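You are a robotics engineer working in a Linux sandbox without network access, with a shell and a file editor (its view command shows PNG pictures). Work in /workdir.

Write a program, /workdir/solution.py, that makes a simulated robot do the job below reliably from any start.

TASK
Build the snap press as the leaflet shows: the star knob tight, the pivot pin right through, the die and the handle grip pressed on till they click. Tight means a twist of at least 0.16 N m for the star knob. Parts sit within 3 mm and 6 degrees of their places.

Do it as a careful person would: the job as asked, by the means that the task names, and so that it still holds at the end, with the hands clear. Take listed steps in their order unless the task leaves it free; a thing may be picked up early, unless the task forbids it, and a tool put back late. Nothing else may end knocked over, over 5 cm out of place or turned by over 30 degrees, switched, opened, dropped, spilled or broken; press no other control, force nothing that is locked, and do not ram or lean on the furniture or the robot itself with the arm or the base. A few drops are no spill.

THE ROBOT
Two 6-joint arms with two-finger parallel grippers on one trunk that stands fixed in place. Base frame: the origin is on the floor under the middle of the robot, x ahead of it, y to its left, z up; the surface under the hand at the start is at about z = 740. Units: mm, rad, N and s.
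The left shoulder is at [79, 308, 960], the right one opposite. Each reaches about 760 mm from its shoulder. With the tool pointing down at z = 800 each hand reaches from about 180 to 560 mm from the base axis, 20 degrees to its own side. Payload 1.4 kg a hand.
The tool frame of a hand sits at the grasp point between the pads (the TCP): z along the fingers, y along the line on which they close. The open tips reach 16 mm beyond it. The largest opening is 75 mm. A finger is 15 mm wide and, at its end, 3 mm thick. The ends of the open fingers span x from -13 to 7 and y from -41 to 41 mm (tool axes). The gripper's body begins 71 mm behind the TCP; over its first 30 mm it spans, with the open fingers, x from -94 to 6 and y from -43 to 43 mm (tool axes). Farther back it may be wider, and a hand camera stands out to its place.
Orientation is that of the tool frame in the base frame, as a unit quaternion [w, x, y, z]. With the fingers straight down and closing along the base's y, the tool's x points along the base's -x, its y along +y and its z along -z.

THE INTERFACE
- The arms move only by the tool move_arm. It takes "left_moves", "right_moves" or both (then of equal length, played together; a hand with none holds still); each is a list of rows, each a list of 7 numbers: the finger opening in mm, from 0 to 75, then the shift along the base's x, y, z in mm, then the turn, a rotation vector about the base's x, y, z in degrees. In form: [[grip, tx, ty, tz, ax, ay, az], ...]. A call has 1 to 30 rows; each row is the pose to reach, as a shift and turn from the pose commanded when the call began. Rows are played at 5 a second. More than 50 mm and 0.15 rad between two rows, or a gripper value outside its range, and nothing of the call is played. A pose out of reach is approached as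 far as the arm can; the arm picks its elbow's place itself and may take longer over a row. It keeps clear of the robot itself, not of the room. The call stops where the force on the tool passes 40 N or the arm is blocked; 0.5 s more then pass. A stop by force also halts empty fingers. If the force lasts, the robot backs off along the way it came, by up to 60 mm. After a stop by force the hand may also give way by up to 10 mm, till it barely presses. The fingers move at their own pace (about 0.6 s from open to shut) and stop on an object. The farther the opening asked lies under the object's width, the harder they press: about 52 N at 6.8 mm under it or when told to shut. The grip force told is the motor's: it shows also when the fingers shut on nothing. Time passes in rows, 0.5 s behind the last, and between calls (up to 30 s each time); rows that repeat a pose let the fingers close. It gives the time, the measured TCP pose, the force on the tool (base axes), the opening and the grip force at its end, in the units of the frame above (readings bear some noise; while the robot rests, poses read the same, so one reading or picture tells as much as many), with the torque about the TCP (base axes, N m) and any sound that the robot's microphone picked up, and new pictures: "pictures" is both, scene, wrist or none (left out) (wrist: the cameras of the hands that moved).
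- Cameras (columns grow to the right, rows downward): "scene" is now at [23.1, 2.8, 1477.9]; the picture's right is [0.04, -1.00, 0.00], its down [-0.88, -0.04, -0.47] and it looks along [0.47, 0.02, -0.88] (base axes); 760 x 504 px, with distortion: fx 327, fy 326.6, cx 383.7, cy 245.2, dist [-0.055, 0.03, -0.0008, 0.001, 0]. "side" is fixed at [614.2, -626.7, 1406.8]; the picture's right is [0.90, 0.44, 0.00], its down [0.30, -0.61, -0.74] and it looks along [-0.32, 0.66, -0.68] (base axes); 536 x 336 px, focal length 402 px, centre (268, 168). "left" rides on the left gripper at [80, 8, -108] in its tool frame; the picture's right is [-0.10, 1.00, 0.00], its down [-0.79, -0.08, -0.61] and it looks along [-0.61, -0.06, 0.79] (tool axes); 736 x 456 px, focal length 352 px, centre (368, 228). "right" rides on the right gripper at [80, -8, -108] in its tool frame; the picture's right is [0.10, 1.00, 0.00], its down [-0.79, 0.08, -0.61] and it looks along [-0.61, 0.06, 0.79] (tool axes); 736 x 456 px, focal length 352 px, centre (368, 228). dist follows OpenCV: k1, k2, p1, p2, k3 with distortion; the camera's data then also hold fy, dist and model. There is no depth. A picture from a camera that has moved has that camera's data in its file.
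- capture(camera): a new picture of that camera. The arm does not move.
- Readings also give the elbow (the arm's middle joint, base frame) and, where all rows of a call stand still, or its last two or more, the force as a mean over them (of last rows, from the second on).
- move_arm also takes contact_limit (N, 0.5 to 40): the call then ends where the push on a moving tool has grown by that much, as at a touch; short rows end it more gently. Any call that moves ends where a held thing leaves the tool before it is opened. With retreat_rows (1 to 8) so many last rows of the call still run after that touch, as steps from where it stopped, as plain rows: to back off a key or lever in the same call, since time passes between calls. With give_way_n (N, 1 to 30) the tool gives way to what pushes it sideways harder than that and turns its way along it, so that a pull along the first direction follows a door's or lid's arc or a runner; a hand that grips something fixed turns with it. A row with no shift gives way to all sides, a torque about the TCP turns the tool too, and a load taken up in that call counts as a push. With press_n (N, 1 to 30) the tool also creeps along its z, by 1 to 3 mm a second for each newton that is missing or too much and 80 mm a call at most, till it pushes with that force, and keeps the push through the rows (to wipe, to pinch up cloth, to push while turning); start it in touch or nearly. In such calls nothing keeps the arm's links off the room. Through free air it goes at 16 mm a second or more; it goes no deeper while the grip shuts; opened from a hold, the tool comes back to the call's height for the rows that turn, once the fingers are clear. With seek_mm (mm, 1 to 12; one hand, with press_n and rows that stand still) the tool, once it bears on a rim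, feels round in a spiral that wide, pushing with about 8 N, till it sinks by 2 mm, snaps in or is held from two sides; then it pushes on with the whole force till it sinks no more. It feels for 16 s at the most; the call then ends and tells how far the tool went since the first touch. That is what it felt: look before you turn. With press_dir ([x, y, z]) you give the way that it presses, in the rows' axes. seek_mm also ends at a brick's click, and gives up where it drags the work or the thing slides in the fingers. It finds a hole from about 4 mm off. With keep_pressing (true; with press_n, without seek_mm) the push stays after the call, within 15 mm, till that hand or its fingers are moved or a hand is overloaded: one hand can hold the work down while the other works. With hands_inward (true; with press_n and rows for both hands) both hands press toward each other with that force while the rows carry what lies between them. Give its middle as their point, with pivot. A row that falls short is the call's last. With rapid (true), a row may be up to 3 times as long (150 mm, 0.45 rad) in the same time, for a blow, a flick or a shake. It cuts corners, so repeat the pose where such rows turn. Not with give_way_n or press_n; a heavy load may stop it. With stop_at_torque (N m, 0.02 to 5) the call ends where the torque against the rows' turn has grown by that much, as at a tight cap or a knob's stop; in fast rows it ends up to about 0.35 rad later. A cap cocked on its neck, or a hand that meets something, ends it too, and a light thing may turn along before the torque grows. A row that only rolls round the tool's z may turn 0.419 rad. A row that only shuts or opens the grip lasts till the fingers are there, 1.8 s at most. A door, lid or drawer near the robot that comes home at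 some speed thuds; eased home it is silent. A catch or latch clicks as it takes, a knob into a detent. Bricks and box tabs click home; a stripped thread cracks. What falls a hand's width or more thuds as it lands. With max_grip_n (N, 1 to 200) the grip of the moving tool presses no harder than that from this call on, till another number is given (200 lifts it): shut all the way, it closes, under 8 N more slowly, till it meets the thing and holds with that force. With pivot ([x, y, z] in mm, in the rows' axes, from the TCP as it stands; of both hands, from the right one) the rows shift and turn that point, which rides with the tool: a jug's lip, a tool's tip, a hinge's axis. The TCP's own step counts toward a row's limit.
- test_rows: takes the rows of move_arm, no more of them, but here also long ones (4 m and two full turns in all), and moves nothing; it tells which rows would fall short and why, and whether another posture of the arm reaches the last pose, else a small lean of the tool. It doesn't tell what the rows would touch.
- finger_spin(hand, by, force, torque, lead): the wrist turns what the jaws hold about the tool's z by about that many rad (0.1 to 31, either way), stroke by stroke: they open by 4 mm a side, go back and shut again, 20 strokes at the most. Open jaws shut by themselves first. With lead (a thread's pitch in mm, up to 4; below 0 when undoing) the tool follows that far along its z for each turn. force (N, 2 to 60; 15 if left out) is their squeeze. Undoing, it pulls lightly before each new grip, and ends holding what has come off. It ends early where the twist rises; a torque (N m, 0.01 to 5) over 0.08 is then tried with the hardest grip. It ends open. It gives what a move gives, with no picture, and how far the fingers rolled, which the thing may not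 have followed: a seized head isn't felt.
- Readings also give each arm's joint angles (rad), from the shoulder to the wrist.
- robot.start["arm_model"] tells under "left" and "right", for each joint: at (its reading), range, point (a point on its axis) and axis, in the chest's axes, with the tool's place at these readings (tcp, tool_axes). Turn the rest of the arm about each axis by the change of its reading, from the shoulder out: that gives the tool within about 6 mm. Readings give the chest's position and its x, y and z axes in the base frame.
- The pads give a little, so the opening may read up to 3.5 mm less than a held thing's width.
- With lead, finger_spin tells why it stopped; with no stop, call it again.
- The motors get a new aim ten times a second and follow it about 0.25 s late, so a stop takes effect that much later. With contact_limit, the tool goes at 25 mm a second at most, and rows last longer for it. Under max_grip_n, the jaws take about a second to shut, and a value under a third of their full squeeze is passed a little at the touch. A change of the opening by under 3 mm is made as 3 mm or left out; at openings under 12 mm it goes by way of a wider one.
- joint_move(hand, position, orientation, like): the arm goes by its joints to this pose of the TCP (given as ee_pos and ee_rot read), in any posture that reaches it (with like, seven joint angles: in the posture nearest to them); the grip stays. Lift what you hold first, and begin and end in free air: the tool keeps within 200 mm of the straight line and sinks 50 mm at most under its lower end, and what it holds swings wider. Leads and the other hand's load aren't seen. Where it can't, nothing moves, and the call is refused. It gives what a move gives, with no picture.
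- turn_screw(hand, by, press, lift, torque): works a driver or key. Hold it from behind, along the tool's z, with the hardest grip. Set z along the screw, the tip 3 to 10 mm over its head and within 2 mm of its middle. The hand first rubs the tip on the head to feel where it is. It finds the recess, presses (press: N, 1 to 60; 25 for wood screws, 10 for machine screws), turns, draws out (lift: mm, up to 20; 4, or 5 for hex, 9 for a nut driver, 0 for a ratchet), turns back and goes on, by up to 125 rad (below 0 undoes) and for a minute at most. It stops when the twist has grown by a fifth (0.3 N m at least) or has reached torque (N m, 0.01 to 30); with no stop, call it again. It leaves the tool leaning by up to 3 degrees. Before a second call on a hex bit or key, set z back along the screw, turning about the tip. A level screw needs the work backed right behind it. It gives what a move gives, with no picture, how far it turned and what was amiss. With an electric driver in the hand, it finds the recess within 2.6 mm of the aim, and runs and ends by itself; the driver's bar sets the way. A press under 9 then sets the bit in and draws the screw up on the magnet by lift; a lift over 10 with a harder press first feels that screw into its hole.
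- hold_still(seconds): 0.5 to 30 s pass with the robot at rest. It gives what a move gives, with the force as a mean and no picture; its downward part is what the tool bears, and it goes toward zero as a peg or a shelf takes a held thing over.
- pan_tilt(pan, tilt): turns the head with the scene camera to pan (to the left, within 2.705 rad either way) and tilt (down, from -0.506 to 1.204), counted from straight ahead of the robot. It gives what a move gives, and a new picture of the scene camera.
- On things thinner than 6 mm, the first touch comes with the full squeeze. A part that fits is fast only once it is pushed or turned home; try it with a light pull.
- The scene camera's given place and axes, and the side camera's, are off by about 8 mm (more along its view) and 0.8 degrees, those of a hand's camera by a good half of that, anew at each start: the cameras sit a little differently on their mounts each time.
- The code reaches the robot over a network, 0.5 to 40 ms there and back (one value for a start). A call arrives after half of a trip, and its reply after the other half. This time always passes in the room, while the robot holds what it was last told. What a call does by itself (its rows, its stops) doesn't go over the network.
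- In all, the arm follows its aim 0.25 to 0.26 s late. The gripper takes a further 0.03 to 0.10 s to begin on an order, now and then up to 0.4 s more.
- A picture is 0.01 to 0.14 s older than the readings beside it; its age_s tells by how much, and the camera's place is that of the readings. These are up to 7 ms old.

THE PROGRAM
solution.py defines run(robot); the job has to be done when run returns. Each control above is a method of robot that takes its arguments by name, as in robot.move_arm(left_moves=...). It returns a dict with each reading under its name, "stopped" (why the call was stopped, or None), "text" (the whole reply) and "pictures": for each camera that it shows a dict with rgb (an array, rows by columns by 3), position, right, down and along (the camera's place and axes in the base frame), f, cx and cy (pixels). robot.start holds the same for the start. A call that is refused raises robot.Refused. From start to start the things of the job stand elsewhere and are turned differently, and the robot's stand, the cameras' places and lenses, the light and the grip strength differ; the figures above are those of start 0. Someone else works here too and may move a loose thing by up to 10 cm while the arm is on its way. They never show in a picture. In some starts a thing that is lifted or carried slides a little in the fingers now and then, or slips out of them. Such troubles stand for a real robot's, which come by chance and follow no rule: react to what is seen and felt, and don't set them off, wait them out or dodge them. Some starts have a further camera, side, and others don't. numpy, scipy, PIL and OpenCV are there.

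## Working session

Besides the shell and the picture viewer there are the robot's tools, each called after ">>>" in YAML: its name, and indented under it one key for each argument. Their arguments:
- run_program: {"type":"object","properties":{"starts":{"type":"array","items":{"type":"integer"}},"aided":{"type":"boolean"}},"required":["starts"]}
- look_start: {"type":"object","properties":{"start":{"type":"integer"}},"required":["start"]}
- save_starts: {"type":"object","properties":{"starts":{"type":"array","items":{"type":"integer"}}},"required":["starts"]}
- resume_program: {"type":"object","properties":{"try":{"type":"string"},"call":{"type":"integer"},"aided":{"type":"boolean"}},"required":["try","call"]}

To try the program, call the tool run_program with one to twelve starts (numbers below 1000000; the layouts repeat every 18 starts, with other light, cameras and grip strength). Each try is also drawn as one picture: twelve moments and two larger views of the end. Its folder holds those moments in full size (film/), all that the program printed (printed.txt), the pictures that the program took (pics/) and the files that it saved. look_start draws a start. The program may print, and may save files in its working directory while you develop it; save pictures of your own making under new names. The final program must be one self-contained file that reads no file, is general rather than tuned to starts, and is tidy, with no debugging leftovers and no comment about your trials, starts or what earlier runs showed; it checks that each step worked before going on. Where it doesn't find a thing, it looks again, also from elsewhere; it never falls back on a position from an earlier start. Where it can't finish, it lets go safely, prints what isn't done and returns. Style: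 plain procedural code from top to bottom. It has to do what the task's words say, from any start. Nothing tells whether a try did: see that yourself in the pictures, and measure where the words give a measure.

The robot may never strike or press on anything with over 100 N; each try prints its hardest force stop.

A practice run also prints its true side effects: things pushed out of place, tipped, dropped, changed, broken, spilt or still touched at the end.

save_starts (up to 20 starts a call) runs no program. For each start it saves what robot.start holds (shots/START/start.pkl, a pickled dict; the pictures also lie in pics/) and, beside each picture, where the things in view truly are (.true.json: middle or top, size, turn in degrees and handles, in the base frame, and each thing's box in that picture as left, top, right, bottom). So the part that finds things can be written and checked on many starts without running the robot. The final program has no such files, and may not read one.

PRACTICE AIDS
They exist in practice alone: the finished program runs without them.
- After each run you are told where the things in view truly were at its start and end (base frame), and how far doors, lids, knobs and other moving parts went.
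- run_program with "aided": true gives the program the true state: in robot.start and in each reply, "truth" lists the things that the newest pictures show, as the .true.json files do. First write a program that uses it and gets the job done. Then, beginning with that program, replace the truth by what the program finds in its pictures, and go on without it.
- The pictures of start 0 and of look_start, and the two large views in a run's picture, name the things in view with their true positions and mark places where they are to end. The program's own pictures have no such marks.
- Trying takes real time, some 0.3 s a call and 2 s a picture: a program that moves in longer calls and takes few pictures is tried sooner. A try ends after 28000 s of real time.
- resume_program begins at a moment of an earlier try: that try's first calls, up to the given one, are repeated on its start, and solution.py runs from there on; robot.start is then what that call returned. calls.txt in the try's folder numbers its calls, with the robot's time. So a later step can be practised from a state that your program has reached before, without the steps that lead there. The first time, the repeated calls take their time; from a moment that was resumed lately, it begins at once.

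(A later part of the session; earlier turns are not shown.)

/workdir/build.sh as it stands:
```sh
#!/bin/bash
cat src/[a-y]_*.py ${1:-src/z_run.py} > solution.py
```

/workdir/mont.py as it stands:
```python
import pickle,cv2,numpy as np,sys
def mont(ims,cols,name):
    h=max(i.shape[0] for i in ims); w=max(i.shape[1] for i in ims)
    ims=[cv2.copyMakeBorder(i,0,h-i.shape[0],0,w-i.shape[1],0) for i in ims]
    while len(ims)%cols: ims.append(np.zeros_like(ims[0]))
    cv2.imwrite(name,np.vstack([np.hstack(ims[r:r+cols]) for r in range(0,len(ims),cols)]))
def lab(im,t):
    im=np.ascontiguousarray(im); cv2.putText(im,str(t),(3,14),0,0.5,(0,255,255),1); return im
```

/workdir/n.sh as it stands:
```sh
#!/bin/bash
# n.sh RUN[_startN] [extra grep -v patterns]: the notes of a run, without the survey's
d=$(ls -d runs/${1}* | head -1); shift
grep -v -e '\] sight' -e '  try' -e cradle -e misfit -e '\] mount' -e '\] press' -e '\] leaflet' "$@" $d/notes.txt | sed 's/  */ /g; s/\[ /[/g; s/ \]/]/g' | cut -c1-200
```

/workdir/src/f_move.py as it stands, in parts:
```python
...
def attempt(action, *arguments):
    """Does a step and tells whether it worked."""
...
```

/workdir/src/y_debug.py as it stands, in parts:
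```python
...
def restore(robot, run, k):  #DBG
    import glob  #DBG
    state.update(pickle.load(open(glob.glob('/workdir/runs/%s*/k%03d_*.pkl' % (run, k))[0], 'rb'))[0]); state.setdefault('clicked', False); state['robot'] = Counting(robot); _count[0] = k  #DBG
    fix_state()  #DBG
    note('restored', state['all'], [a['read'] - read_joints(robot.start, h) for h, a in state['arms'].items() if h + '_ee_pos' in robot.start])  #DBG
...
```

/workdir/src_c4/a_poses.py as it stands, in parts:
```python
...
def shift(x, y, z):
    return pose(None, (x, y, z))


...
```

```bash
cd /workdir && cat src/k_hold.py src/k_room.py src/m_knob.py src/x_job.py
```

```text
# ------------------------------------------------------------------ picking up and putting down

SQUEEZE = {'spring': 15}


def hold_doubt(held, mm=1.5, degrees=2.5):
    """A covariance for a held part's pose: it can slide and turn between the pads, but hardly across them."""
    carry = adjoint(inv(held['grasp']))
    return carry @ spread((mm, .3, mm), (.7, degrees / (3 if held['name'] == 'spring' else 1), .7)) @ carry.T


def find_slid(held, tool, pictures):
    """Fits a held part wherever it may have slid or turned between the pads."""
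    model, offsets, guesses = MODELS[held['name']], square(5, 1)[:, [0, 2, 1]] @ tool[:3, :3].T, []
    for x, z, a in zip(*grid([-10, 0, 10], [-10, 0, 10, 20], np.arange(-30, 31, 6))):
        T = tool @ shift(x, 0, z) @ ry(a) @ held['grasp']
        score = match(model, T, pictures, offsets)
        guesses.append((score.max() * (1 - abs(a) / 200), pose(None, offsets[score.argmax()]) @ T))
    guesses.sort(key=lambda guess: -guess[0])
    doubt = hold_doubt(held, 10, 10) + spread(.5, .3)
    return max([fit(model, T, doubt, pictures, prior=tool @ held['grasp']) for _, T in guesses[:12]], key=merit)


def check_hold(arm):
    """Looks at the held part and notes if it has slid in the fingers. Gives the view."""
    held, view = arm['held'], take_view(arm)
    name, expected = held['name'], arm['T'] @ held['grasp']
    pictures = [world_shot(view, name, slack=RIGID)]
    found = max([fit(MODELS[name], T, hold_doubt(held), pictures, prior=expected) for T in (expected, state['things'][name])], key=merit)
    if found['score'] < (.8 if found['count'] > 60 else .5) * held['score']:
        slid = find_slid(held, arm['T'], pictures)
        note('slid?', found['score'], slid['score'], six(gap(arm['T'], slid['T'] @ inv(held['grasp']))))  #DBG
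        if merit(slid) > 1.25 * merit(found):
            found = slid
            held['T'] = held['grasp'] = held['seen'] = inv(arm['T']) @ slid['T']
    before, held['seen'] = held['seen'], inv(arm['T']) @ found['T']
    moved = gap(inv(before), inv(held['seen']))
    if norm(moved[:3]) > 3.5 and found['score'] > .4:
        held['T'] = held['grasp'] = held['seen']
    held['score'] = max(found['score'], .45)
    place_arm(arm)
    note('hold', name, keep('hold', [view]), 'w', arm['width'], 'score', found['score'], found['count'], six(gap(arm['T'], found['T'] @ inv(held['grasp']))), 'F', arm['force'])  #DBG
    return view


def pick(arm, name, G, width, T):
    """Takes a part with the tool at pose T, after a last look at it, and lifts it."""
    park(partner_of(arm))
    set_opening(arm, width + WIDER, max_grip_n=SQUEEZE.get(name, 200))
    move_to(arm, joints_for(arm, T @ shift(0, 0, -45))[0])
    view, P = learn_from(take_view(arm)), state['things'][name]
    mm = .7 if name == 'spring' else 2
    found = fit(MODELS[name], P, upright_doubt(name, P, (mm, mm, .5), (1, 1, 3)), [world_shot(view, name)])
    note('last look', name, keep('look', [view]), found['score'], found['count'], middle_of(name, found['T']) - middle_of(name, P))  #DBG
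    try:
        if found['score'] < .27:
            raise Setback('the %s is not where it was' % name)
        state['things'][name], T = found['T'], found['T'] @ inv(P) @ T
        for back, within in ((22, 2), (5, 2), (0, 1)):
            approach(arm, T @ shift(0, 0, -back), within)
        set_opening(arm, 0)
        note('at grasp', six(gap(T, arm['T'])), arm['force'], arm['width'])  #DBG
        if not width - 5 < arm['width'] < width + 5:
            raise Setback('the fingers missed the ' + name)
    except Setback:
        set_opening(arm, width + WIDER)
        glide(arm, T @ shift(0, 0, -55))
        lose(name)
        raise
    grasp = inv(G @ step(gap(T, arm['T']) * [1, 0, 1, 0, 1, 0]))
    arm.update(held=dict(name=name, T=grasp, grasp=grasp, seen=grasp, width=width, score=.55),
               load=np.r_[apply(grasp, LOADS[name][:3]), LOADS[name][3]])
    place_arm(arm)
    glide(arm, way_out(name)[1] @ inv(grasp))
    check_hold(arm)


def let_go(arm):
    """Opens the fingers and draws them back."""
    arm['load'] = NO_LOAD
    glide(arm, arm['T'])
    width, arm['held'] = arm['held']['width'], None
    set_opening(arm, width + WIDER)
    glide(arm, arm['T'] @ shift(0, 0, -45))


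def best_turn(arm, way):
    """The pose at the start of a way, turned so that the arm reaches it best with the part as it is held."""
    held = arm['held']
    score, tools = ease(arm, held['name'], way, inv(held['T'])[None], np.array([held['width']]))
    return tools[0] @ held['T'], score[0]


def put_down(arm, place):
    """Sets the held part down: at a place if that can be done, else where the fingers least stand in the way."""
    name, lift = arm['held']['name'], 0
    place, score = (None, 0) if place is None else best_turn(arm, way_up(place))
    for lift in () if score else (0, 5, 12, 25):
        options = [best_turn(arm, way_up(shift(0, 0, lift) @ T)) for T in spare_places(name, 150)]
        place, score = max(options, key=lambda option: option[1])
        if score:
            break
    if not score:
        raise Setback('there is no place to put the %s down' % name)
    note('put down', name, place[:3, 3], score, lift)  #DBG
    park(partner_of(arm))
    move_to(arm, joints_for(arm, way_up(place)[1] @ inv(arm['held']['T']))[0])
    learn_from(check_hold(arm))
    T, ground = place @ inv(arm['held']['seen']), pose(None, place[:3, 3])
    for height in (60, 46):
        approach(arm, shift(0, 0, height) @ T, 1.5)
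    if feed(arm, ground, inv(ground) @ T, 33, 7, -12 - lift, 1.5) > 10:
        glide(arm, shift(0, 0, 60) @ T)
        raise Setback('something is in the way of the ' + name)
    note('down', six(gap(place, state['things'][name])), arm['force'])  #DBG
    place = shift(0, 0, -lift) @ place
    let_go(arm)
    state['things'][name] = place
    found = fit_resting(name, place, [world_shot(take_view(arm), name)])
    note('lies', found['worth'], six(gap(place, found['T'])))  #DBG
    state['things'][name] = found['T']
    if found['worth'] < .3:
        lose(name)


# ------------------------------------------------------------------ parts that no hand can take

def within_reach(name, way):
    """How easily a part can be taken along a way, from 0 to 1."""
    G, widths, sure = grasps_of(name)
    return max(np.max(ease(arm, name, way, G, widths)[0] * sure) for arm in state['arms'].values())


def plan_nudge(name, way):
    """An arm, and its tool's pose just behind a part, for pushing that along a way with closed fingers; or None."""
    T, n, options = state['things'][name], 6000, []
    centre, skin, ahead = apply(T, LOADS[name][:3]), apply(T, MODELS[name]['skin']), unit(way)
    for arm in state['arms'].values():
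        tips = centre - ahead * (np.max((centre - skin) @ ahead) + rng.uniform(5, 25, (n, 1))) + rng.normal(0, 4, (n, 3))
        tips[:, 2] = skin[:, 2].min() + rng.uniform(5, 13, n)
        tools = facing(bearing(arm, centre) + rng.uniform(-60, 60, n), rng.uniform(0, 60, n)) @ rz(rng.uniform(-110, 110, n))
        tools[:, :3, 3] = tips - 14 * tools[:, :3, 2]
        q, room = joints_for(arm, np.array([tools, tools @ shift(0, 0, -40), pose(None, way) @ tools]))
        balls, radii = balls_at(arm, q[0], 0)
        away = distance_to([(MODELS[name], T)], balls, radii)
        touch = balls[np.arange(n), away.argmin(1)] - centre
        fit_for_it = (np.abs(away.min(1) - 4.5) < 1.5) & (np.abs(np.cross(touch, ahead)[:, 2]) < 3)
        for k in np.nonzero(fit_for_it & (room.min(0) > .04) & (np.ptp(q, axis=0).max(1) < 1.8))[0]:
            if min(*clearance(arm, q[:, k], surroundings(name), 0, alone=True), *clearance(arm, q[1, k], surroundings(), 0, alone=True)) > 3:
                options.append((touch[k, 2] / 40 + tools[k, 2, 2], arm, tools[k]))
    return min(options, key=lambda option: option[0])[1:] if options else None


def nudge(name):
    """Pushes a part to where it can be taken, but no farther from the board."""
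    T, skin = state['things'][name], apply(state['things'][name], MODELS[name]['skin'])
    ways = [length * rz(angle)[:3, 0] for angle, length in zip(*grid(np.arange(0, 360, 30), [35, 60]))]
    ways = [way for way in ways if off_board(middle_of(name, T) + way) < off_board(middle_of(name, T)) + 1
            and distance_to(surroundings(name), np.linspace(skin, skin + way, 8) + UP).min() > -1.5]
    gains = [within_reach(name, way_up(pose(None, way - 5 * unit(way)) @ T)) / norm(way) ** .3 for way in ways]
    for k in np.argsort(gains)[::-1]:
        plan = gains[k] and plan_nudge(name, ways[k])
        if plan:
            break
    else:
        raise Setback('no hand gets at the ' + name)
    arm, start = plan
    note('nudge', name, arm['hand'], ways[k], gains[k], start[:3, 2], start[:3, 3] - middle_of(name, T))  #DBG
    park(partner_of(arm))
    set_opening(arm, 0, max_grip_n=200)
    move_to(arm, joints_for(arm, start @ shift(0, 0, -40))[0])
    learn_from(take_view(arm))
    approach(arm, start @ shift(0, 0, -15), 2)
    try:
        for share in np.linspace(0, 1, 7):
            approach(arm, pose(None, share * ways[k]) @ start, 1.5)
    finally:
        state['things'][name] = pose(None, arm['T'][:3, 3] - start[:3, 3]) @ T
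        glide(arm, shift(0, 0, 45) @ arm['T'])
        lose(name)


def make_room(name):
    """Makes a part easier to get at, by taking away a neighbour that is in the way or by nudging it."""
    things, here = state['things'], middle_of(name, state['things'][name])
    for other in [other for other in PARTS if other != name and other in things]:
        if norm(middle_of(other, things[other]) - here) < 200 and norm(miss_of(other)[:3]) > 20:
            T = things.pop(other)
            freed = within_reach(name, way_out(name)) > .05
            things[other] = T
            if freed and within_reach(other, way_out(other)):
                arm, G, width, T, place = plan_carry(other, away_from=here)
                pick(arm, other, G, width, T)
                put_down(arm, place)
                return
    nudge(name)


# ------------------------------------------------------------------ screwing the knob down

PITCH, THREAD = 1.25, 7.5
TWIST = .5


def plan_strokes():
    """The arm, the grasp and the azimuths with which the knob on its stud is turned best."""
    seat, world, options = seat_of('knob'), surroundings('knob'), []
    for arm in state['arms'].values():
        azimuths = bearing(arm, seat[:3, 3]) + np.arange(150, -151, -5)
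        for lean in range(10, 56, 5):
            G = shift(0, 0, 16) @ facing(0, lean) @ shift(3, 0, -3)
            q, room = joints_for(arm, np.array([seat @ shift(0, 0, z) @ rz(azimuths) @ G for z in (0, THREAD)]))
            room = np.minimum(room.min(0), clearance(arm, q[0], world, 48, alone=True) / 15)
            for count in range(9, 26, 2):
                least = np.lib.stride_tricks.sliding_window_view(room, count).min(1)
                score = min(least.max(), .2) * count ** .5 * (1 - lean / 150)
                options.append((score, arm, G, azimuths[least.argmax():][:count]))
    return max(options, key=lambda option: option[0])[1:]


def tighten():
    """Runs the knob down with a light grip, which slips at the stop, and then tightens it with a firm one."""
    seat, (arm, G, azimuths) = seat_of('knob'), plan_strokes()
    note('strokes', arm['hand'], azimuths[[0, -1]], angle_between(-UP, G[:3, 2]))  #DBG
    height, free, firm, twist = min(miss_of('knob')[2], THREAD), [], False, 0

    def at(azimuth):
        return seat @ shift(0, 0, max(height, 0)) @ rz(azimuth) @ G
    park(partner_of(arm))
    set_opening(arm, 46)
    move_to(arm, joints_for(arm, at(azimuths[0]) @ shift(0, 0, -45))[0])
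    learn_from(take_view(arm))
    glide(arm, at(azimuths[0]))
    while twist < TWIST and height > -THREAD:
        set_opening(arm, 0, max_grip_n=200 if firm else 10)
        if arm['width'] < 25:
            break
        azimuth = azimuths[0] if firm else azimuths[-1]
        if not firm:
            bear(arm, [at(a) for a in azimuths], -2 * UP * (len(free) < 4), seat[:3, 3])
        while azimuth > azimuths[-1] and twist < TWIST:
            azimuth -= 1 if twist > .1 else 2.5
            follow(arm, [at(azimuth)] * 2)
            twist = arm['moment'][2] - np.median(free or .08)
            note('  firm', azimuth, twist, six(gap(at(azimuth) @ inv(G), arm['T'] @ inv(G))))  #DBG
        note('  stroke', height, arm['moment'][2], arm['width'], six(gap(at(azimuth) @ inv(G), arm['T'] @ inv(G))))  #DBG
        if len(free) < 8 and height > 3:
            free.append(arm['moment'][2])
        height -= PITCH * (azimuths[0] - azimuth) / 360
        firm = arm['moment'][2] > np.median(free or .08) + .1 or height < -1.5
        glide(arm, arm['T'])
        set_opening(arm, 46)
        if twist < TWIST:
            follow(arm, [at(a) for a in azimuths[::-1]])
    set_opening(arm, 46, max_grip_n=200)
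    glide(arm, arm['T'] @ shift(0, 0, -45))
    state['things']['knob'] = seat @ shift(0, 0, max(height, 0))
    if twist < TWIST:
        raise Setback('the knob does not get tight')


# ------------------------------------------------------------------ the job

def take_stock():
    """Finds the press, calibrates the arms on it, and finds the parts."""
    things, fixtures = state['things'], state['fixtures']
    fixtures['unseen'] = block(200, 2000, -2000, 2000, 0, 140), np.eye(4)
    for arm in state['arms'].values():
        park(arm)
    scene = find_press()
    fixtures['unseen'] = block(-300, 2000, -2000, 2000, 0, 125), np.eye(4)
    for side, (beyond, height) in zip((1, 1, -1, -1), [(520, 30), (700, 320)] * 2):
        fixtures[side * beyond] = block(-300, 2000, *sorted((side * beyond, side * 2000)), 0, height), np.eye(4)
    leaflet = find_leaflet([scene])
    if leaflet is None:
        fixtures['leaflet'] = block(190, 2000, -2000, 2000, 0, 280), np.eye(4)
    else:
        things['leaflet'] = leaflet
    views = [scene] + survey()
    del fixtures['unseen']
    doubtful = []
    for name in PARTS:
        found = search(name, views)
        note('found', name, found and found['worth'], found and middle_of(name, found['T']))  #DBG
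        if found:
            things[name] = found['T']
        if not found or found['worth'] < .45:
            doubtful.append(name)
    note(keep('survey', views))  #DBG
    for name in doubtful:
        if name in things:
            lose(name)
        find_again(name)


def holder():
    return next((arm for arm in state['arms'].values() if arm['held']), None)


def fetch(name):
    """Gets a part into a hand in such a way that it can go into its seat; it may be put down on the way."""
    for turn in range(9):
        arm, place = holder(), None
        if not arm:
            if name not in state['things']:
                find_again(name)
            if turn < 4 and within_reach(name, way_out(name)) < .05:
                attempt(make_room, name)
                continue
            arm, G, width, T, place = plan_carry(name)
            pick(arm, name, G, width, T)
        if place is None and arm['held']['name'] == name and best_turn(arm, way_in(name))[1]:
            return arm
        put_down(arm, place)
    raise Setback('the %s could not be taken the right way round' % name)


def inspect(name, afresh=True):
    """Measures a part in its seat with both cameras; unless afresh, first from where they are."""
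    left, right = state['arms'].values()
    for move in (afresh, True, True):
        if move:
            watch(left, name, state['things'][name], eye_of(left))
            watch(right, name, state['things'][name], eye_of(left))
        found = measure(name, [take_view(left), take_view(right)])
        if found['score'] > .25 and found['count'] > 25:
            state['things'][name] = found['T']
            return
    lose(name)
    raise Setback('the %s is not in its seat' % name)


def finish(name):
    """Presses or screws home a part that has been put into its seat, and checks it."""
    if name == 'knob':
        tighten()
        inspect(name)
    if name == 'pin' and miss_of(name)[2] > 1.5 or name == 'die' and not state['clicked']:
        push_home(name, 29 if name == 'die' else 2.9)
        inspect(name)
    if miss_of(name)[2] > 2.8 and not (name in ('die', 'grip') and state['clicked']):
        raise Setback('the %s is not home' % name)


def seems_in(name):
    return not holder() and name in state['things'] and is_in(name, 1)


def fit_part(name):
    """Puts a part into its place, from wherever it is."""
    if seems_in(name):
        inspect(name)
    if not seems_in(name):
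        arm = fetch(name)
        state['clicked'] = False
        insert(arm)
        let_go(arm)
        inspect(name, afresh=False)
        if not seems_in(name):
            raise Setback('the %s has not stayed in its seat' % name)
    finish(name)
    note('DONE', name, keep('done'), six(miss_of(name)), state['clicked'])  #DBG
```

```bash
cd /workdir && cat src/l_insert.py src/y_debug.py src/z_run.py
```

```text
# ------------------------------------------------------------------ putting parts into their seats

LATERAL = [0, 1, 3, 4, 5]
SPRINGINESS = .4      # the push in N for each mm that the tool is ordered beyond what it touches
SPIRAL = np.array([[r * math.cos(a), r * math.sin(a)] for r, a in zip(np.sqrt(np.arange(20)), np.sqrt(np.arange(20)) * 4)])
RECEIVERS = {'press': [], 'head': [('head', (.5, .5, 1.5))], 'lever': [('head', (.5, .5, 1.5)), ('lever', (2, 1, 2.5))]}
FINGERTIPS = np.array(grid([-5.5, 5], [-2.3, 2.3], [14.5])).T


def viewpoints(arm, point, near, far, n=5000):
    """Joint angles and camera poses, at random, from which a hand's camera shows a point."""
    turned = facing(bearing(arm, point) + rng.uniform(-90, 90, n), rng.uniform(-10, 90, n), rng.uniform(-40, 40, n))
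    T = viewing_poses(arm, point, turned @ rz(rng.uniform(-90, 90, n)), rng.uniform(near, far, n), rng.uniform(-.7, .7, n))
    q, room = joints_for(arm, T)
    q, T = q[room > .12], T[room > .12]
    free = clearance(arm, q, surroundings(), 12) > 16
    return q[free], T[free] @ arm['mount']


def watch(arm, name, T, eye=None, others=()):
    """Brings a hand's camera to where it shows a part at pose T and what takes it, from another side than an eye.

    It keeps out of the way of the other arm at the joint angles listed in others.
    """
    other, point = partner_of(arm), T[:3, 3] if others else middle_of(name, T)
    q, cameras = viewpoints(arm, point, 140, 340)
    for beside in others:
        free = clearance(arm, q, [], 12, beside=beside) > 12
        q, cameras = q[free], cameras[free]

    def across(eyes):
        sight = apply(inv(T), eyes) - apply(inv(T), point)
        both, sideways = [np.einsum('...i,...j', v, v) for v in (unit(sight), unit(np.cross(sight, UP)))]
        return (.7 * sideways * PARTS[name]['round'] + .3 * (np.eye(3) - both)) / norm(sight)[..., None, None] ** 2
    blur = np.linalg.inv(across(cameras[:, :3, 3]) + (5e-6 * np.eye(3) if eye is None else across(eye)) + 1e-8 * np.eye(3))
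    sharp = 1 / (blur[:, 0, 0] + blur[:, 1, 1] + .2 * blur[:, 2, 2])
    world, view = [(MODELS[thing], P) for thing, P in state['things'].items() if thing != name], take_view(arm)
    world.append((fingers(round(other['width'])), T @ inv(other['held']['T']) if other['held'] else other['T']))

    def shown(k, thing, P):
        own = fingers(12), cameras[k] @ inv(arm['mount'])
        picture = shot(view, cameras[k], RIGID, [item for item in world if item[1] is not P] + [own])
        return len(outline(view, MODELS[thing], picture['look'] @ P, picture['others'])['X'])

    def worth(k):
        anchor = shown(k, SEATS[name]['on'].replace('press', 'base'), state['things'][SEATS[name]['on']])
        return shown(k, name, T) * norm(cameras[k, :3, 3] - point) * sharp[k] ** .5 * ramp(anchor, -20, 120)
    set_opening(arm, 12)
    for k in sorted(np.argsort(-sharp)[:60], key=worth)[:-7:-1]:
        try:
            move_to(arm, q[k])
            note('watch', cameras[k, :3, 3] - point, 'own', eye is not None and eye - point, len(q))  #DBG
            return
        except Setback:
            continue
    raise Setback('the %s camera finds no place to watch from' % arm['hand'])


def anchored(picture, model, T):
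    """A picture whose camera's pose has been corrected on a thing that stands at pose T."""
    carry = adjoint(inv(picture['look'] @ T))
    found = fit(model, T, carry @ picture['slack'] @ carry.T + spread(1, .3), [dict(picture, slack=RIGID)], WIDE[1:])
    note('   anchor', picture['view']['hand'], found['score'], found['count'], six(gap(T, found['T'])))  #DBG
    if found['score'] < .3 or found['count'] < 40:
        return picture
    look = picture['look'] @ found['T'] @ inv(T)
    carry = adjoint(look @ T)
    return dict(picture, look=look, slack=carry @ (found['doubt'] * 2 + spread(.15, .05)) @ carry.T)


def weakest(found):
    """The least share of a fit's outline that any one picture bears out."""
    return min([each['support'].mean() for each in found['each'] if len(each['support']) > 14], default=0)


def measure(name, views, arm=None):
    """Fits a part near its seat in pictures that are first tied to the press, and then to what takes the part.

    If an arm holds the part, the first view is that arm's.
    """
    things = state['things']
    pictures = [world_shot(view, 'press', slack=camera_doubt(view) * 2 + spread(1, .2)) for view in views]
    pictures = [anchored(picture, MODELS['base'], things['press']) for picture in pictures]

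    def showing(thing):
        return [dict(world_shot(p['view'], thing, camera=inv(p['look'])), slack=p['slack']) for p in pictures]
    for thing, degrees in RECEIVERS[SEATS[name]['on']]:
        things[thing] = fit(MODELS[thing], things[thing], spread(.5, degrees), showing(thing), WIDE[1:], seat_of(thing))['T']
        pictures = [anchored(picture, MODELS[thing], things[thing]) for picture in showing(thing)]
    T, tool = things[name], arm and inv(arm['mount'] @ pictures[0]['look'])
    if arm:
        prior, carry = tool @ arm['held']['grasp'], adjoint(inv(pictures[0]['look'] @ T))
        doubt, starts = hold_doubt(arm['held']) + carry @ pictures[0]['slack'] @ carry.T, [(T, NEAR), (prior, NEAR)]
    else:
        prior, doubt = T, upright_doubt(name, T, *((1, 1) if name == 'spring' else (2.5, 2.5)))
        starts = [(T, NEAR), (T, WIDE[1:]), (seat_for(name, T), NEAR)]
    found = max([fit(MODELS[name], start, doubt, showing(name), rounds, prior) for start, rounds in starts], key=merit)
    if arm and weakest(found) < .33:
        slid = find_slid(arm['held'], tool, showing(name))
        note('slid2?', found['score'], weakest(found), slid['score'], weakest(slid), six(gap(tool, slid['T'] @ inv(arm['held']['grasp']))))  #DBG
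        if merit(slid) > 1.2 * merit(found):
            found = slid
            arm['held']['grasp'] = arm['held']['seen'] = inv(tool) @ slid['T']
    note('measure', name, keep('measure', views, T, found['T']), found['score'], [len(e['support']) for e in found['each']], np.array([e['support'].mean() for e in found['each'] if len(e['support'])]), 'by', six(gap(T, found['T'])), 'seat', six(gap(seat_of(name), found['T'] @ inv(seat_for(name, found['T'])) @ seat_of(name))), 'sd', np.sqrt(np.diag(found['doubt'])[:3]))  #DBG
    return found


def eye_of(arm):
    return apply(arm['T'], arm['mount'][:3, 3])


def locate_held(arm, way=None):
    """Finds with both cameras where the held part is, and tells whether they show it.

    Given the arm's joint angles along its way, the other hand looks from two sides and keeps off that way.
    """
    name, other = arm['held']['name'], partner_of(arm)
    views = [check_hold(arm), take_view(other)]
    if way:
        watch(other, name, state['things'][name], eye_of(other), way)
        views.append(take_view(other))
    found = measure(name, views, arm)
    if found['score'] < .25 or weakest(found) < .14:
        return False
    arm['held']['T'] = inv(arm['T']) @ found['T']
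    place_arm(arm)
    return True


def line_up(arm, name, height):
    """Holds a part in line with its seat, at some height over it."""
    for _ in range(4):
        approach(arm, seat_for(name, state['things'][name]) @ shift(0, 0, height) @ inv(arm['held']['T']), 1.2)
        before = state['things'][name]
        if not locate_held(arm):
            raise Setback('the cameras do not show the %s in the hand' % name)
        change = gap(before, state['things'][name])
        if norm(change[:3]) < 1.5 and norm(change[3:]) < 2 * DEG:
            return


def feed(arm, seat, grasp, touch, inside, goal, most, steer=(), counter=lambda force: None):
    """Feeds a part down its seat's axis, with the tool at pose grasp in the part's frame.

    Above the height touch it learns how far the tool trails its order; any more lag than that is a push.
    Above the height inside the part is kept in line, and felt round in a spiral if it stalls; below, only the axes
    to steer are. The feed ends at the height goal, at a click or at the most force. Gives the height then.
    """
    def miss():
        return gap(seat, arm['T'] @ inv(grasp))
    order, clicked, spiral = gap(seat, commanded(arm) @ inv(grasp)), state['clicked'], list(np.diff(SPIRAL, axis=0))
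    start = miss()[2]
    trails = start - order[2] + 4
    for _ in range(90):
        height = miss()[2]
        if touch < height < start - 2.5:
            trails = min(height - order[2], (trails + height - order[2]) / 2 + 1)
        push = (height - order[2] - trails - 2) * SPRINGINESS
        note('   feed', six(miss()), 'trails', trails, 'f', push, 'F', arm['force'] @ seat[:3, :3], 'w', arm['width'], len(spiral))  #DBG
        if state['clicked'] > clicked or height < goal or (push > most if height < inside else not spiral):
            break
        if height > inside and push > min(most, 2):
            order[:2] += spiral.pop(0)
        else:
            axes = list(steer if height < inside else LATERAL) if push < 0 else []
            order[axes] -= .6 * miss()[axes]
            order[2] -= 2.5 if height > inside or most < 3 and height < 6 else 5
        aim = order.copy()
        aim[2] = max(order[2], height - trails - 4)
        force = (aim[2] - order[2]) * SPRINGINESS
        if bear(arm, [seat @ step(aim) @ grasp], -force * seat[:3, 2], apply(seat, UP * height), other_aim=counter(force))['stopped']:
            break
    for _ in range(2):
        order[2] = max(order[2], miss()[2] - trails + 1.5)
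        bear(arm, [seat @ step(order) @ grasp], np.zeros(3), seat[:3, 3], other_aim=counter(0))
    note('   eased', six(miss()), arm['force'] @ seat[:3, :3])  #DBG
    return miss()[2]


def hook_over(arm, seat, grasp):
    """Sets the spring down askew, draws its low side against the boss and rights it, so that it slips over."""
    def askew(side, share=1.):
        return rz(side) @ shift(2.2 * share, 0, 0) @ ry(11 * share) @ rz(-side) @ grasp
    sides = np.arange(0, 360, 30)
    q, room = joints_for(arm, seat @ shift(0, 0, 2) @ askew(sides))
    side = sides[np.minimum(clearance(arm, q, surroundings('spring'), arm['width']), 50 * room).argmax()]
    approach(arm, seat @ shift(0, 0, 18) @ askew(side), 1.2)
    feed(arm, seat, askew(side), 8, 8, -4, 1.2, LATERAL)
    inward = -(seat @ rz(side))[:3, 0]
    for shares, force in (([1, 1], -2 * UP), ([1, 1, 1, .8, .6, .4, .2, 0, 0], 2.5 * (inward - UP)), ([0, 0], -2.5 * UP)):
        bear(arm, [seat @ askew(side, share) for share in shares], force, seat[:3, 3])
        note('   hook', side, six(gap(seat, arm['T'] @ inv(grasp))), arm['force'])  #DBG
    glide(arm, arm['T'])


def is_in(name, slack=0.):
    """Whether a part sits as deep and as straight as it has to when the fingers let go of it."""
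    miss = miss_of(name)
    aside = norm(miss[:2]) < SEATS[name]['aside'] + slack and (name != 'lever' or abs(miss[1]) < 1.3 + slack * .4)
    return aside and miss[2] < SEATS[name]['within'] + slack and norm(miss[3:]) < (6 + 3 * slack) * DEG


def insert(arm):
    """Carries the held part to its seat and feeds it in; draws it out again if it does not get there."""
    name, held = arm['held']['name'], arm['held']
    entry, short, push = (SEATS[name][key] for key in ('entry', 'short', 'push'))
    inside, goal = entry - 4.5, short if name in ('ram', 'lever', 'pin') else -5
    seat = best_turn(arm, way_in(name))[0] @ shift(0, 0, -short)
    tools = [seat @ shift(0, 0, height) @ inv(held['T']) for height in (short, entry + 5, entry + 30)]
    move_to(arm, joints_for(arm, tools[2])[0])
    check_hold(arm)
    way = list(joints_for(arm, np.array([T @ shift(0, 0, -back) for T in tools for back in (0, 45)]))[0])
    watch(partner_of(arm), name, tools[1] @ held['T'], apply(tools[1], arm['mount'][:3, 3]), way)
    try:
        line_up(arm, name, entry + 22)
        for _ in range(4):
            height = entry + 10 if miss_of(name)[2] > inside - 12 else miss_of(name)[2] + 14
            line_up(arm, name, height)
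            locate_held(arm, way)
            seat, touch = seat_for(name, state['things'][name]), entry + 1 if height > entry else height - 9
            if name == 'spring':
                hook_over(arm, seat, inv(held['T']))
            else:
                feed(arm, seat, inv(held['T']), touch, inside, goal, push, (1, 3) * (name == 'lever'))
            locate_held(arm)
            if is_in(name):
                if name == 'grip' and not state['clicked']:
                    press_grip(arm)
                return
        raise Setback('the %s does not go in' % name)
    except Setback:
        if arm['held']:
            glide(arm, tools[2])
        raise


def fingertip_grasp(face, *without, arms=None):
    """An arm, and its tool's pose in the frame of a face, for pushing along the face's -z with closed fingertips."""
    n, options = 3000, []
    tips = rz(rng.uniform(0, 360, n)) @ ry(rng.uniform(0, 50, n)) @ rz(rng.uniform(0, 360, n)) @ DOWN @ shift(0, 0, -14)
    corners = placed(tips, FINGERTIPS)
    tips[:, :3, 3] -= corners[np.arange(n), corners[..., 2].argmin(1)] * [.7, .7, 1]
    for arm in arms or state['arms'].values():
        q, room = joints_for(arm, np.array([face @ shift(0, 0, z) @ tips for z in (0, 35)]))
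        k = np.nonzero(room.min(0) > .1)[0][:600]
        if len(k):
            gaps = clearance(arm, q[:, k].reshape(-1, 6), surroundings(*without), 0, alone=not arms).reshape(2, -1).min(0)
            score = (gaps > 3) * ramp(gaps, -5, 10) * ramp(room.min(0)[k], -.1, .4) * tips[k, 2, 2] ** 2
            options.append((score.max(), arm, tips[k[score.argmax()]]))
    score, arm, tip = max(options, key=lambda option: option[0], default=(0, None, None))
    if not score:
        raise Setback('no hand reaches there to push')
    note('fingertip', arm['hand'], score, angle_between(-UP, tip[:3, 2]))  #DBG
    return arm, tip


def bring_fingertips(arm, face, tip, gap_):
    """Takes the closed fingertips to just before a face."""
    set_opening(arm, 0, max_grip_n=200)
    move_to(arm, joints_for(arm, face @ shift(0, 0, 25) @ tip)[0])
    learn_from(take_view(arm))
    approach(arm, face @ shift(0, 0, gap_) @ tip, 1.2)


def push_home(name, most):
    """Pushes a part along its axis with closed fingertips on its end, with up to a force."""
    face, out = seat_of(name) @ shift(0, 0, MODELS[name]['V'][:, 2].max()), max(miss_of(name)[2], 0)
    arm, tip = fingertip_grasp(face, name)
    park(partner_of(arm))
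    bring_fingertips(arm, face @ shift(0, 0, out), tip, 9)
    height = feed(arm, face, tip, out + 2, out + 2, -25 if most > 5 else -2.5, most)
    state['things'][name] = seat_for(name, state['things'][name]) @ shift(0, 0, np.clip(height, 0, out))
    glide(arm, face @ shift(0, 0, out + 25) @ tip)


def press_grip(arm):
    """Pushes the held grip on till it clicks, while the other hand holds the press against it."""
    back = state['things']['head'] @ shift(0, 48, 73) @ rx(90)
    other, tip = fingertip_grasp(back, 'head', 'lever', arms=[partner_of(arm)])
    bring_fingertips(other, back, tip, 3)
    resting, grasp, height = commanded(other), inv(arm['held']['T']), miss_of('grip')[2]

    def counter(force):
        return pushing(other, back @ shift(0, 0, -3 * (force > 0)) @ inv(back) @ resting, -force * back[:3, 2], back[:3, 3])
    seat = state['things']['grip'] @ shift(0, 0, -height)
    approach(arm, seat @ shift(0, 0, height + 15) @ grasp, 2)
    feed(arm, seat, grasp, height + 4, 50, -30, 29, counter=counter)
    glide(other, back @ shift(0, 0, 25) @ tip)
    straight = seat_of('lever') @ inv(state['things']['lever'])
    settle(arm, straight @ seat_for('grip', state['things']['grip']) @ shift(0, 0, miss_of('grip')[2]) @ grasp, 1.5)
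    state['things']['lever'] = seat_of('lever')


import pickle, time, os  #DBG
np.set_printoptions(precision=2, suppress=True, linewidth=200)  #DBG
_log = []  #DBG
def note(*a):  #DBG
    a = [round(float(x), 2) if isinstance(x, (float, np.floating)) else x for x in a]  #DBG
    _log.append(' '.join(map(str, ['[%d %.0f]' % (state.get('calls', 0), time.process_time())] + a)))  #DBG
    with open('notes.txt', 'a') as f: f.write(_log[-1] + '\n')  #DBG
def trace(arm, rows, reply):  #DBG
    state['calls'] = state.get('calls', 0) + 1  #DBG
    h = arm['hand']  #DBG
    with open('trace.pkl', 'ab') as f: pickle.dump((state['calls'], h, arm['aim'], arm['read'], reply[h + '_contact_force'], reply[h + '_moment'], arm['width'], reply[h + '_grasp_force'], reply['t']), f)  #DBG
    known = ('t:', 'chest', 'head pan', 'stops so far') + tuple(a + b for a in SIDE for b in ('_ee_', '_contact', '_mean', '_moment', '_grip', '_grasp', '_joint', '_elbow', ' joints allow'))  #DBG
    more = [l for l in reply['text'].split('\n') if l and not l.startswith(known)]  #DBG
    if more: note('TEXT', more, {k: v for k, v in reply.items() if 'sound' in k})  #DBG
    if reply['stopped'] or 'out of reach' in reply['text']:  #DBG
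        note('STOP', arm['hand'], reply['stopped'], [l for l in reply['text'].split('\n') if 'reach' in l], arm['force'], arm['read'])  #DBG
def slim(view):  #DBG
    v = {k: x for k, x in view.items() if isinstance(k, str) and k not in PAINTS + ['edges', 'image', 'rgb', 'contrast']}  #DBG
    v['png'] = cv2.imencode('.png', view['rgb'])[1]  #DBG
    return v  #DBG
def plain_state():  #DBG
    s = {k: x for k, x in state.items() if k not in ('robot', 'views')}  #DBG
    s['arms'] = {h: {**a, 'sightings': [{k: v[k] for k in ('hand', 'read', 'way', 'load', 'sighting')} for v in a['sightings']]} for h, a in s['arms'].items()}  #DBG
    return s  #DBG
_count = [0]  #DBG
def keep(tag, *things):  #DBG
    _count[0] += 1  #DBG
    things = [[slim(v) for v in t] if isinstance(t, list) and t and isinstance(t[0], dict) and 'rgb' in t[0] else t for t in things]  #DBG
    pickle.dump((plain_state(), *things), open('k%03d_%s.pkl' % (_count[0], tag), 'wb'))  #DBG
    return 'k%03d@%d' % (_count[0], state.get('all', 0))  #DBG
def six(d): return np.r_[d[:3], np.degrees(d[3:])].round(1)  #DBG
class Counting:  #DBG
    def __init__(self, robot): self.robot, self.start = robot, robot.start  #DBG
    def __getattr__(self, name):  #DBG
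        if name == 'Refused': return self.robot.Refused  #DBG
        state['all'] = state.get('all', 0) + 1  #DBG
        return getattr(self.robot, name)  #DBG
def restore(robot, run, k):  #DBG
    import glob  #DBG
    state.update(pickle.load(open(glob.glob('/workdir/runs/%s*/k%03d_*.pkl' % (run, k))[0], 'rb'))[0]); state.setdefault('clicked', False); state['robot'] = Counting(robot); _count[0] = k  #DBG
    fix_state()  #DBG
    note('restored', state['all'], [a['read'] - read_joints(robot.start, h) for h, a in state['arms'].items() if h + '_ee_pos' in robot.start])  #DBG
def fix_state():  #DBG
    for a in state['arms'].values():  #DBG
        if a['held']: a['held'].setdefault('seen', a['held']['grasp'])  #DBG
    state.setdefault('last_seen', {})  #DBG
    state['fixtures'].pop('unseen', 0); state['fixtures']['board'] = block(*BOARD, TABLE_Z, 0), np.eye(4)  #DBG
    for a in state['arms'].values():  #DBG
        for v in [a] + a['sightings']:  #DBG
            if np.ndim(v['load']) == 0: v['load'] = np.array([0, 0, 0, v['load']])  #DBG


def empty_hands():
    for _ in range(4):
        if holder():
            attempt(put_down, holder(), None)


def build_press(to_do):
    """Fits the parts in their order, and strikes each off the list when it is in.

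    After every second setback the part is laid down, and the part that may be barring its way is checked again.
    """
    barred_by = {'ram': 'spring', 'pin': 'lever'}
    setbacks = dict.fromkeys(to_do, 0)
    while to_do and max(setbacks.values()) < 9:
        name = to_do[0]
        if attempt(fit_part, name):
            to_do.pop(0)
            continue
        setbacks[name] += 1
        if setbacks[name] % 2 == 0:
            if seems_in(name) and name != 'knob':
                attempt(fetch, name)
            empty_hands()
            if name in barred_by and not seems_in(name):
                to_do.insert(0, barred_by[name])


def run(robot):
    robot = Counting(robot)  #DBG
    set_up(robot)
    to_do = list(SEATS) + ['pin']      # the pin is checked once more after the grip has been pressed on
    if attempt(take_stock):
        build_press(to_do)
    empty_hands()
    for arm in state['arms'].values():
        attempt(park, arm)
    print('Not done: ' + ', '.join(dict.fromkeys(to_do)) if to_do else 'The press is built.')
```

```bash
cd /workdir && ls runs | tail -20 && cat dev.py | head -60 && cat > body.py <<'EOF'


def run(robot):
    restore(robot, '036_start80', 62)
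    attempt(fit_part, 'spring')
EOF
./build.sh body.py && ./n.sh 036_start80 | grep -n -e 'k06' | head
```

```text
022_start22
023_start22
024_start22
025_start22
026_start22
027_start22
028_start22
029_start22
030_start22
031_start22
032_start40
032_start41
032_start43
033_start43
033_start58
033_start59
033_start64
034_start58
035_start58
036_start80
import glob
for f in sorted(glob.glob('/workdir/src/[a-y]_*.py')): exec(compile(open(f).read(),f,'exec'))
from mont import mont,lab
def note(*a): print(*[round(float(x),2) if isinstance(x,(float,np.floating)) else x for x in a])
def fat(v):
    v=dict(v); v['rgb']=cv2.imdecode(v.pop('png'),1); v.setdefault('partner',(75,shift(0,0,3000))); v.setdefault('arms',[v['other']] if 'other' in v else []); return v
def load(path):
    s,views=pickle.load(open(path,'rb'))[:2]; state.clear(); state.update(s); refresh(); return [fat(v) for v in views]
def draw(view,items,k=2,box=None,occ=(),pad=20,spacing=3,flip=None):
    """items: (model, T in camera frame)"""
    im=cv2.resize(view['rgb'][:,:,::-1],None,fx=k,fy=k,interpolation=cv2.INTER_CUBIC); allp=[]
    for i,(m,T) in enumerate(items):
        o=outline(view,m,T,[x for j,x in enumerate(items) if j!=i]+list(occ),spacing)
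        for p,inn in zip(o['uv'],o['faint']):
            cv2.circle(im,tuple(np.round(((p+.5)*k-.5)*8).astype(int)),6,(0,255,255) if inn else (255,0,255),-1,cv2.LINE_AA,3)
        if i==0 or box=='all': allp.append(o['uv'])
    if box in('auto','all'):
        P=np.vstack(allp)
        if len(P)==0: return im[:50,:50]
        a=np.maximum(P.min(0)-pad,0)*k; b=(P.max(0)+pad)*k; im=im[int(a[1]):int(b[1]),int(a[0]):int(b[0])]
    elif box: im=im[int(box[1]*k):int(box[3]*k),int(box[0]*k):int(box[2]*k)]
    if flip if flip is not None else 'hand' in view: im=im[::-1,::-1]
    return np.ascontiguousarray(im)
def sized(im,w,h):
    k=min(h/im.shape[0],w/im.shape[1]); return cv2.resize(im,None,fx=k,fy=k,interpolation=cv2.INTER_AREA if k<1 else cv2.INTER_CUBIC)

import json
LONG={'head':'press head','spring':'return spring','ram':'press ram','lever':'press lever','pin':'pivot pin','die':'lower die','knob':'star knob','grip':'handle grip'}
def truth(start):
    T={}
    for f in glob.glob(f'/workdir/shots/{start%18}/pics/*.true.json'):
        for t in json.load(open(f))['things']: T[t['name']]=t
    o=np.array(T['snap press work board']['centre'])+[50,0,0]; o[2]=749
    return {k:(np.array(T[n]['centre'])-o,T[n]['tilt'],T[n]['yaw']) for k,n in LONG.items()}

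def refresh():
    state['fixtures']={'table':(block(-2000,2000,-2000,2000,-60,TABLE_Z),np.eye(4)),'board':(block(*BOARD,TABLE_Z,0),np.eye(4))}
def load_state(r):
    state.clear(); state.update(pickle.load(open(f'/workdir/states/{r}.pkl','rb'))); refresh()
def load_k(run,k):
    f=glob.glob(f'/workdir/runs/{run}*/k{int(k):03d}_*.pkl')[0]; data=pickle.load(open(f,'rb')); state.clear(); state.update(data[0]); fix_state(); state.setdefault('clicked',False)
    return [[fat(v) for v in d] if isinstance(d,list) and d and isinstance(d[0],dict) and 'png' in d[0] else d for d in data[1:]]
315:[566 148] last look spring k060@677 0.48 46 [-0.11 -0.71 0.04]
317:[573 148] hold spring k061@685 w 27.9 score 0.71 56 [-1.6 -0.2 2. 0. 0.1 0.] F [-2.9 0.3 -0.6]
318:[574 148] hold spring k062@687 w 27.9 score 0.68 52 [-2. 0.4 3.8 -0.1 0.1 -0.1] F [-1. -0.1 -0.5]
320:[581 151] hold spring k063@696 w 27.9 score 0.68 52 [-2. 0.5 3.9 -0.1 0.1 -0.1] F [-6.7 0.39 0.]
325:[581 151] measure spring k064@697 0.49 [52, 31] [0.5 0.55] by [-0.6 0.2 1.2 -0.9 -0.1 0.4] seat [-1.4 -1.8 27.2 -0.9 -0.3 -0.] sd [0.46 0.78 0.4]
326:[583 151] hold spring k065@700 w 27.9 score 0.69 52 [-1.9 0.4 3.8 -0.1 0.1 -0.1] F [-0.2 0.6 0.]
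331:[583 151] measure spring k066@701 0.48 [52, 52] [0.62 0.38] by [0.7 0.2 -1.8 0.3 0.3 0.1] seat [0.5 0.8 12.7 -0.2 -0.1 -0.] sd [0.42 0.68 0.36]
332:[585 151] hold spring k067@704 w 27.9 score 0.69 52 [-1.9 0.4 3.9 -0.1 0.1 -0.1] F [-2.1 0.4 -0.9]
337:[585 152] measure spring k068@705 0.48 [50, 51] [0.59 0.41] by [0.4 -0.4 -0.4 0.2 0. -0.] seat [0.2 0.8 12.9 -0.2 0.4 -0.] sd [0.42 0.68 0.37]
338:[585 152] hold spring k069@706 w 27.9 score 0.68 52 [-1.9 0.4 3.8 -0.1 0.1 -0.1] F [-2.1 0.4 -0.9]
```

>>> resume_program:
  try: "036_start80"
  call: 687

```text
start 80: the program ran to its end; ended at 1277 s after 48 calls; force stops 0; side effects: none; picture: runs/037_start80/film.png
truly, at the start (base frame, mm): press head middle [383.0, -77.0, 792.0], turned -18.0 degrees; return spring middle [331.0, 318.0, 754.0], turned -31.0 degrees; press ram middle [608.0, 286.0, 794.0], turned 141.0 degrees; press lever middle [480.0, -137.0, 769.0], turned 80.0 degrees; pivot pin middle [400.0, -180.0, 767.0], turned -90.0 degrees; lower die middle [430.0, 429.0, 761.0], turned -153.0 degrees; star knob middle [426.0, -1.0, 760.0], turned 22.0 degrees; handle grip middle [485.0, 320.0, 766.0], turned 177.0 degrees; snap press work board middle [485.0, 100.0, 759.0], turned -90.0 degrees; snap press base middle [535.0, 102.0, 814.0], turned -90.0 degrees
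truly, at the end (base frame, mm): press head middle [534.0, 88.0, 877.0], turned -91.0 degrees; return spring middle [536.0, 138.0, 874.0], turned 66.0 degrees; press ram middle [608.0, 285.0, 794.0], turned 141.0 degrees; press lever middle [479.0, -137.0, 769.0], turned 73.0 degrees; pivot pin middle [399.0, -180.0, 767.0], turned -90.0 degrees; lower die middle [535.0, 139.0, 779.0], turned -165.0 degrees; star knob middle [533.0, 39.0, 876.0], turned 10.0 degrees; handle grip middle [485.0, 320.0, 766.0], turned 177.0 degrees; snap press base middle [534.0, 101.0, 814.0], turned -91.0 degrees; snap press work board middle [485.0, 100.0, 759.0], turned -90.0 degrees; snap press leaflet middle [810.0, 113.0, 873.0], turned -78.0 degrees
truly, parts that move: pink mailer right inner wall turns from 90 (shut) to 0 (open) degrees: 0 at the start, 0 to 0 on the way, 0 at the end; pink mailer right wall top turns from 90 (shut) to 0 (open) degrees: 0 at the start, 0 to 0 on the way, 0 at the end; pink mailer right outer wall turns from 90 (shut) to 0 (open) degrees: -0 at the start, -0 to -0 on the way, -0 at the end; pink mailer right back ear turns from 90 (shut) to 0 (open) degrees: 0 at the start, 0 to 0 on the way, 0 at the end; pink mailer right front ear turns from 90 (shut) to 0 (open) degrees: -0 at the start, -0 to -0 on the way, -0 at the end
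```

```bash
cd /workdir && ./n.sh 037 -e anchor -e 'hold '
```

```text
[574 1] restored 687 [array([0., 0., -0., -0., 0., 0.]), array([-0., 0., 0., -0., -0., 0.])]
[577 3] watch [-144.68 -83.27 -20.23] own [-0.54 -6.72 152.23] 876
[578 3] measure spring k065@695 0.45 [52, 41] [0.5 0.43] by [0.2 0.6 0.8 -0.8 0.4 0.4] seat [-2. -0.3 26.6 -1. -0.2 0.] sd [0.48 0.78 0.37]
[581 4] measure spring k067@700 0.59 [52, 42] [0.66 0.55] by [-0.5 -0.2 -1.3 0.3 0. -0.] seat [0.5 -1.5 13.1 -0.2 0. -0.] sd [0.43 0.72 0.32]
[583 5] watch [-155.41 70.11 -46.57] own [-146.97 -81.53 -24.34] 895
[583 5] measure spring k069@706 0.55 [54, 42, 27] [0.51 0.54 0.72] by [1.7 -1.1 2.4 -0.5 -0.8 -0.] seat [1.2 0.3 15.8 0.8 -0.5 -0.] sd [0.25 0.45 0.24]
[588 5] feed [-0.3 0.4 17.7 0.1 0.1 0.1] trails 1.79 f -2.4 F [0.39 -1.4 0.19] w 27.9 19
[589 5] feed [0.1 0.2 16.4 -0.2 0.1 0.1] trails 1.79 f -1.94 F [-0.49 0.31 -1.3] w 27.9 19
[590 5] feed [-0.6 0.8 16.2 -0.1 0.1 -0.] trails 1.79 f -1.03 F [-0.98 5.8 0.03] w 27.9 19
[591 5] feed [-0.1 -1. 16.5 -0.4 0.1 -0.] trails 1.79 f 0.11 F [-0.21 -0.8 0.59] w 27.9 19
[592 5] feed [0.1 -1.3 13.2 -0.2 0.1 0.] trails 3.24 f -0.8 F [-0.3 -0.3 -0.] w 27.9 19
[593 5] feed [-0.2 -1.7 11.7 -0.5 0.1 -0.] trails 4.27 f -0.8 F [0.1 0.2 -0.1] w 27.9 19
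[594 5] feed [-0.1 0.2 8.6 -0.1 0.1 0.] trails 3.62 f -0.8 F [0.7 0.3 0.2] w 27.9 19
[595 5] feed [0.3 -0.2 5.9 -0.2 0.1 0.] trails 3.62 f -0.87 F [-1. 0.2 -0.1] w 27.9 19
[596 5] feed [0.1 0.8 3.8 0.3 -0.2 -0.1] trails 3.62 f -0.72 F [-0.08 5.2 -0.17] w 27.9 19
[597 5] feed [0. 0.3 3.8 -0. 0.2 -0.1] trails 3.62 f 0.28 F [0.09 -0.61 0.9] w 27.9 19
[598 5] feed [-1. 0.5 3.2 0.1 0.5 -0.2] trails 3.62 f 1.05 F [-1.28 7.3 1.63] w 27.9 19
[599 5] feed [-0.6 0. 3.1 -0.1 0.4 -0.1] trails 3.62 f 2.03 F [1.18 -1.22 3.1] w 27.9 19
[601 5] eased [-1. 0.2 5.6 -0. 0.5 -0.1] [0.68 -6.9 -0.93]
[602 5] hook 0 [1.4 0.5 3.2 0.2 11.3 0.] [0.3 1.3 3.4]
[603 5] hook 0 [-2.2 0.8 1.2 -0.1 1.2 -0.1] [1.2 2.8 3.]
[604 5] hook 0 [-1.1 0.8 0.7 0.1 0.9 0.1] [-0.1 -0.8 2.8]
[605 6] measure spring k071@730 0.64 [51, 11] [0.7 0.6] by [0.2 0.3 -5.9 0.9 0.4 0.2] seat [-0.2 -1.1 -3.6 -1.3 0.7 0.] sd [0.48 0.74 0.87]
[608 6] measure spring k072@735 0.69 [46, 30] [0.7 0.77] by [0.1 -0. 0.2 -0.1 0.1 -0.] seat [-0. -1. -3.4 -1.3 0.6 -0.] sd [0.44 0.69 0.39]
[608 6] DONE spring k073@735 [-1. 0. -3.4 0.6 1.3 -0.] False
```

```bash
cd /workdir && cat > body.py <<'EOF'


def run(robot):
    restore(robot, '036_start80', 62)
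    plain = hook_over
    def wrong(arm, seat, grasp):
        plain(arm, seat @ shift(-1.5, 1.5, 0), grasp)
    globals()['hook_over'] = wrong
    attempt(fit_part, 'spring')
EOF
./build.sh body.py
```

```text
(no output)
```

>>> resume_program:
  try: "036_start80"
  call: 687

```text
start 80: the program ran to its end; ended at 1283 s after 62 calls; force stops 0; side effects: none; picture: runs/038_start80/film.png
truly, at the start (base frame, mm): press head middle [383.0, -77.0, 792.0], turned -18.0 degrees; return spring middle [331.0, 318.0, 754.0], turned -31.0 degrees; press ram middle [608.0, 286.0, 794.0], turned 141.0 degrees; press lever middle [480.0, -137.0, 769.0], turned 80.0 degrees; pivot pin middle [400.0, -180.0, 767.0], turned -90.0 degrees; lower die middle [430.0, 429.0, 761.0], turned -153.0 degrees; star knob middle [426.0, -1.0, 760.0], turned 22.0 degrees; handle grip middle [485.0, 320.0, 766.0], turned 177.0 degrees; snap press work board middle [485.0, 100.0, 759.0], turned -90.0 degrees; snap press base middle [535.0, 102.0, 814.0], turned -90.0 degrees
truly, at the end (base frame, mm): press head middle [534.0, 88.0, 877.0], turned -91.0 degrees; return spring middle [534.0, 138.0, 874.0], turned 65.0 degrees; press ram middle [608.0, 285.0, 794.0], turned 141.0 degrees; press lever middle [479.0, -137.0, 769.0], turned 73.0 degrees; pivot pin middle [399.0, -180.0, 767.0], turned -90.0 degrees; lower die middle [535.0, 139.0, 779.0], turned -165.0 degrees; star knob middle [533.0, 39.0, 876.0], turned 10.0 degrees; handle grip middle [485.0, 320.0, 766.0], turned 177.0 degrees; snap press base middle [534.0, 101.0, 814.0], turned -91.0 degrees; snap press work board middle [485.0, 100.0, 759.0], turned -90.0 degrees; snap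 press leaflet middle [810.0, 113.0, 873.0], turned -78.0 degrees
truly, parts that move: pink mailer right inner wall turns from 90 (shut) to 0 (open) degrees: 0 at the start, 0 to 0 on the way, 0 at the end; pink mailer right wall top turns from 90 (shut) to 0 (open) degrees: 0 at the start, 0 to 0 on the way, 0 at the end; pink mailer right outer wall turns from 90 (shut) to 0 (open) degrees: -0 at the start, -0 to -0 on the way, -0 at the end; pink mailer right back ear turns from 90 (shut) to 0 (open) degrees: 0 at the start, 0 to 0 on the way, 0 at the end; pink mailer right front ear turns from 90 (shut) to 0 (open) degrees: -0 at the start, -0 to -0 on the way, -0 at the end
```

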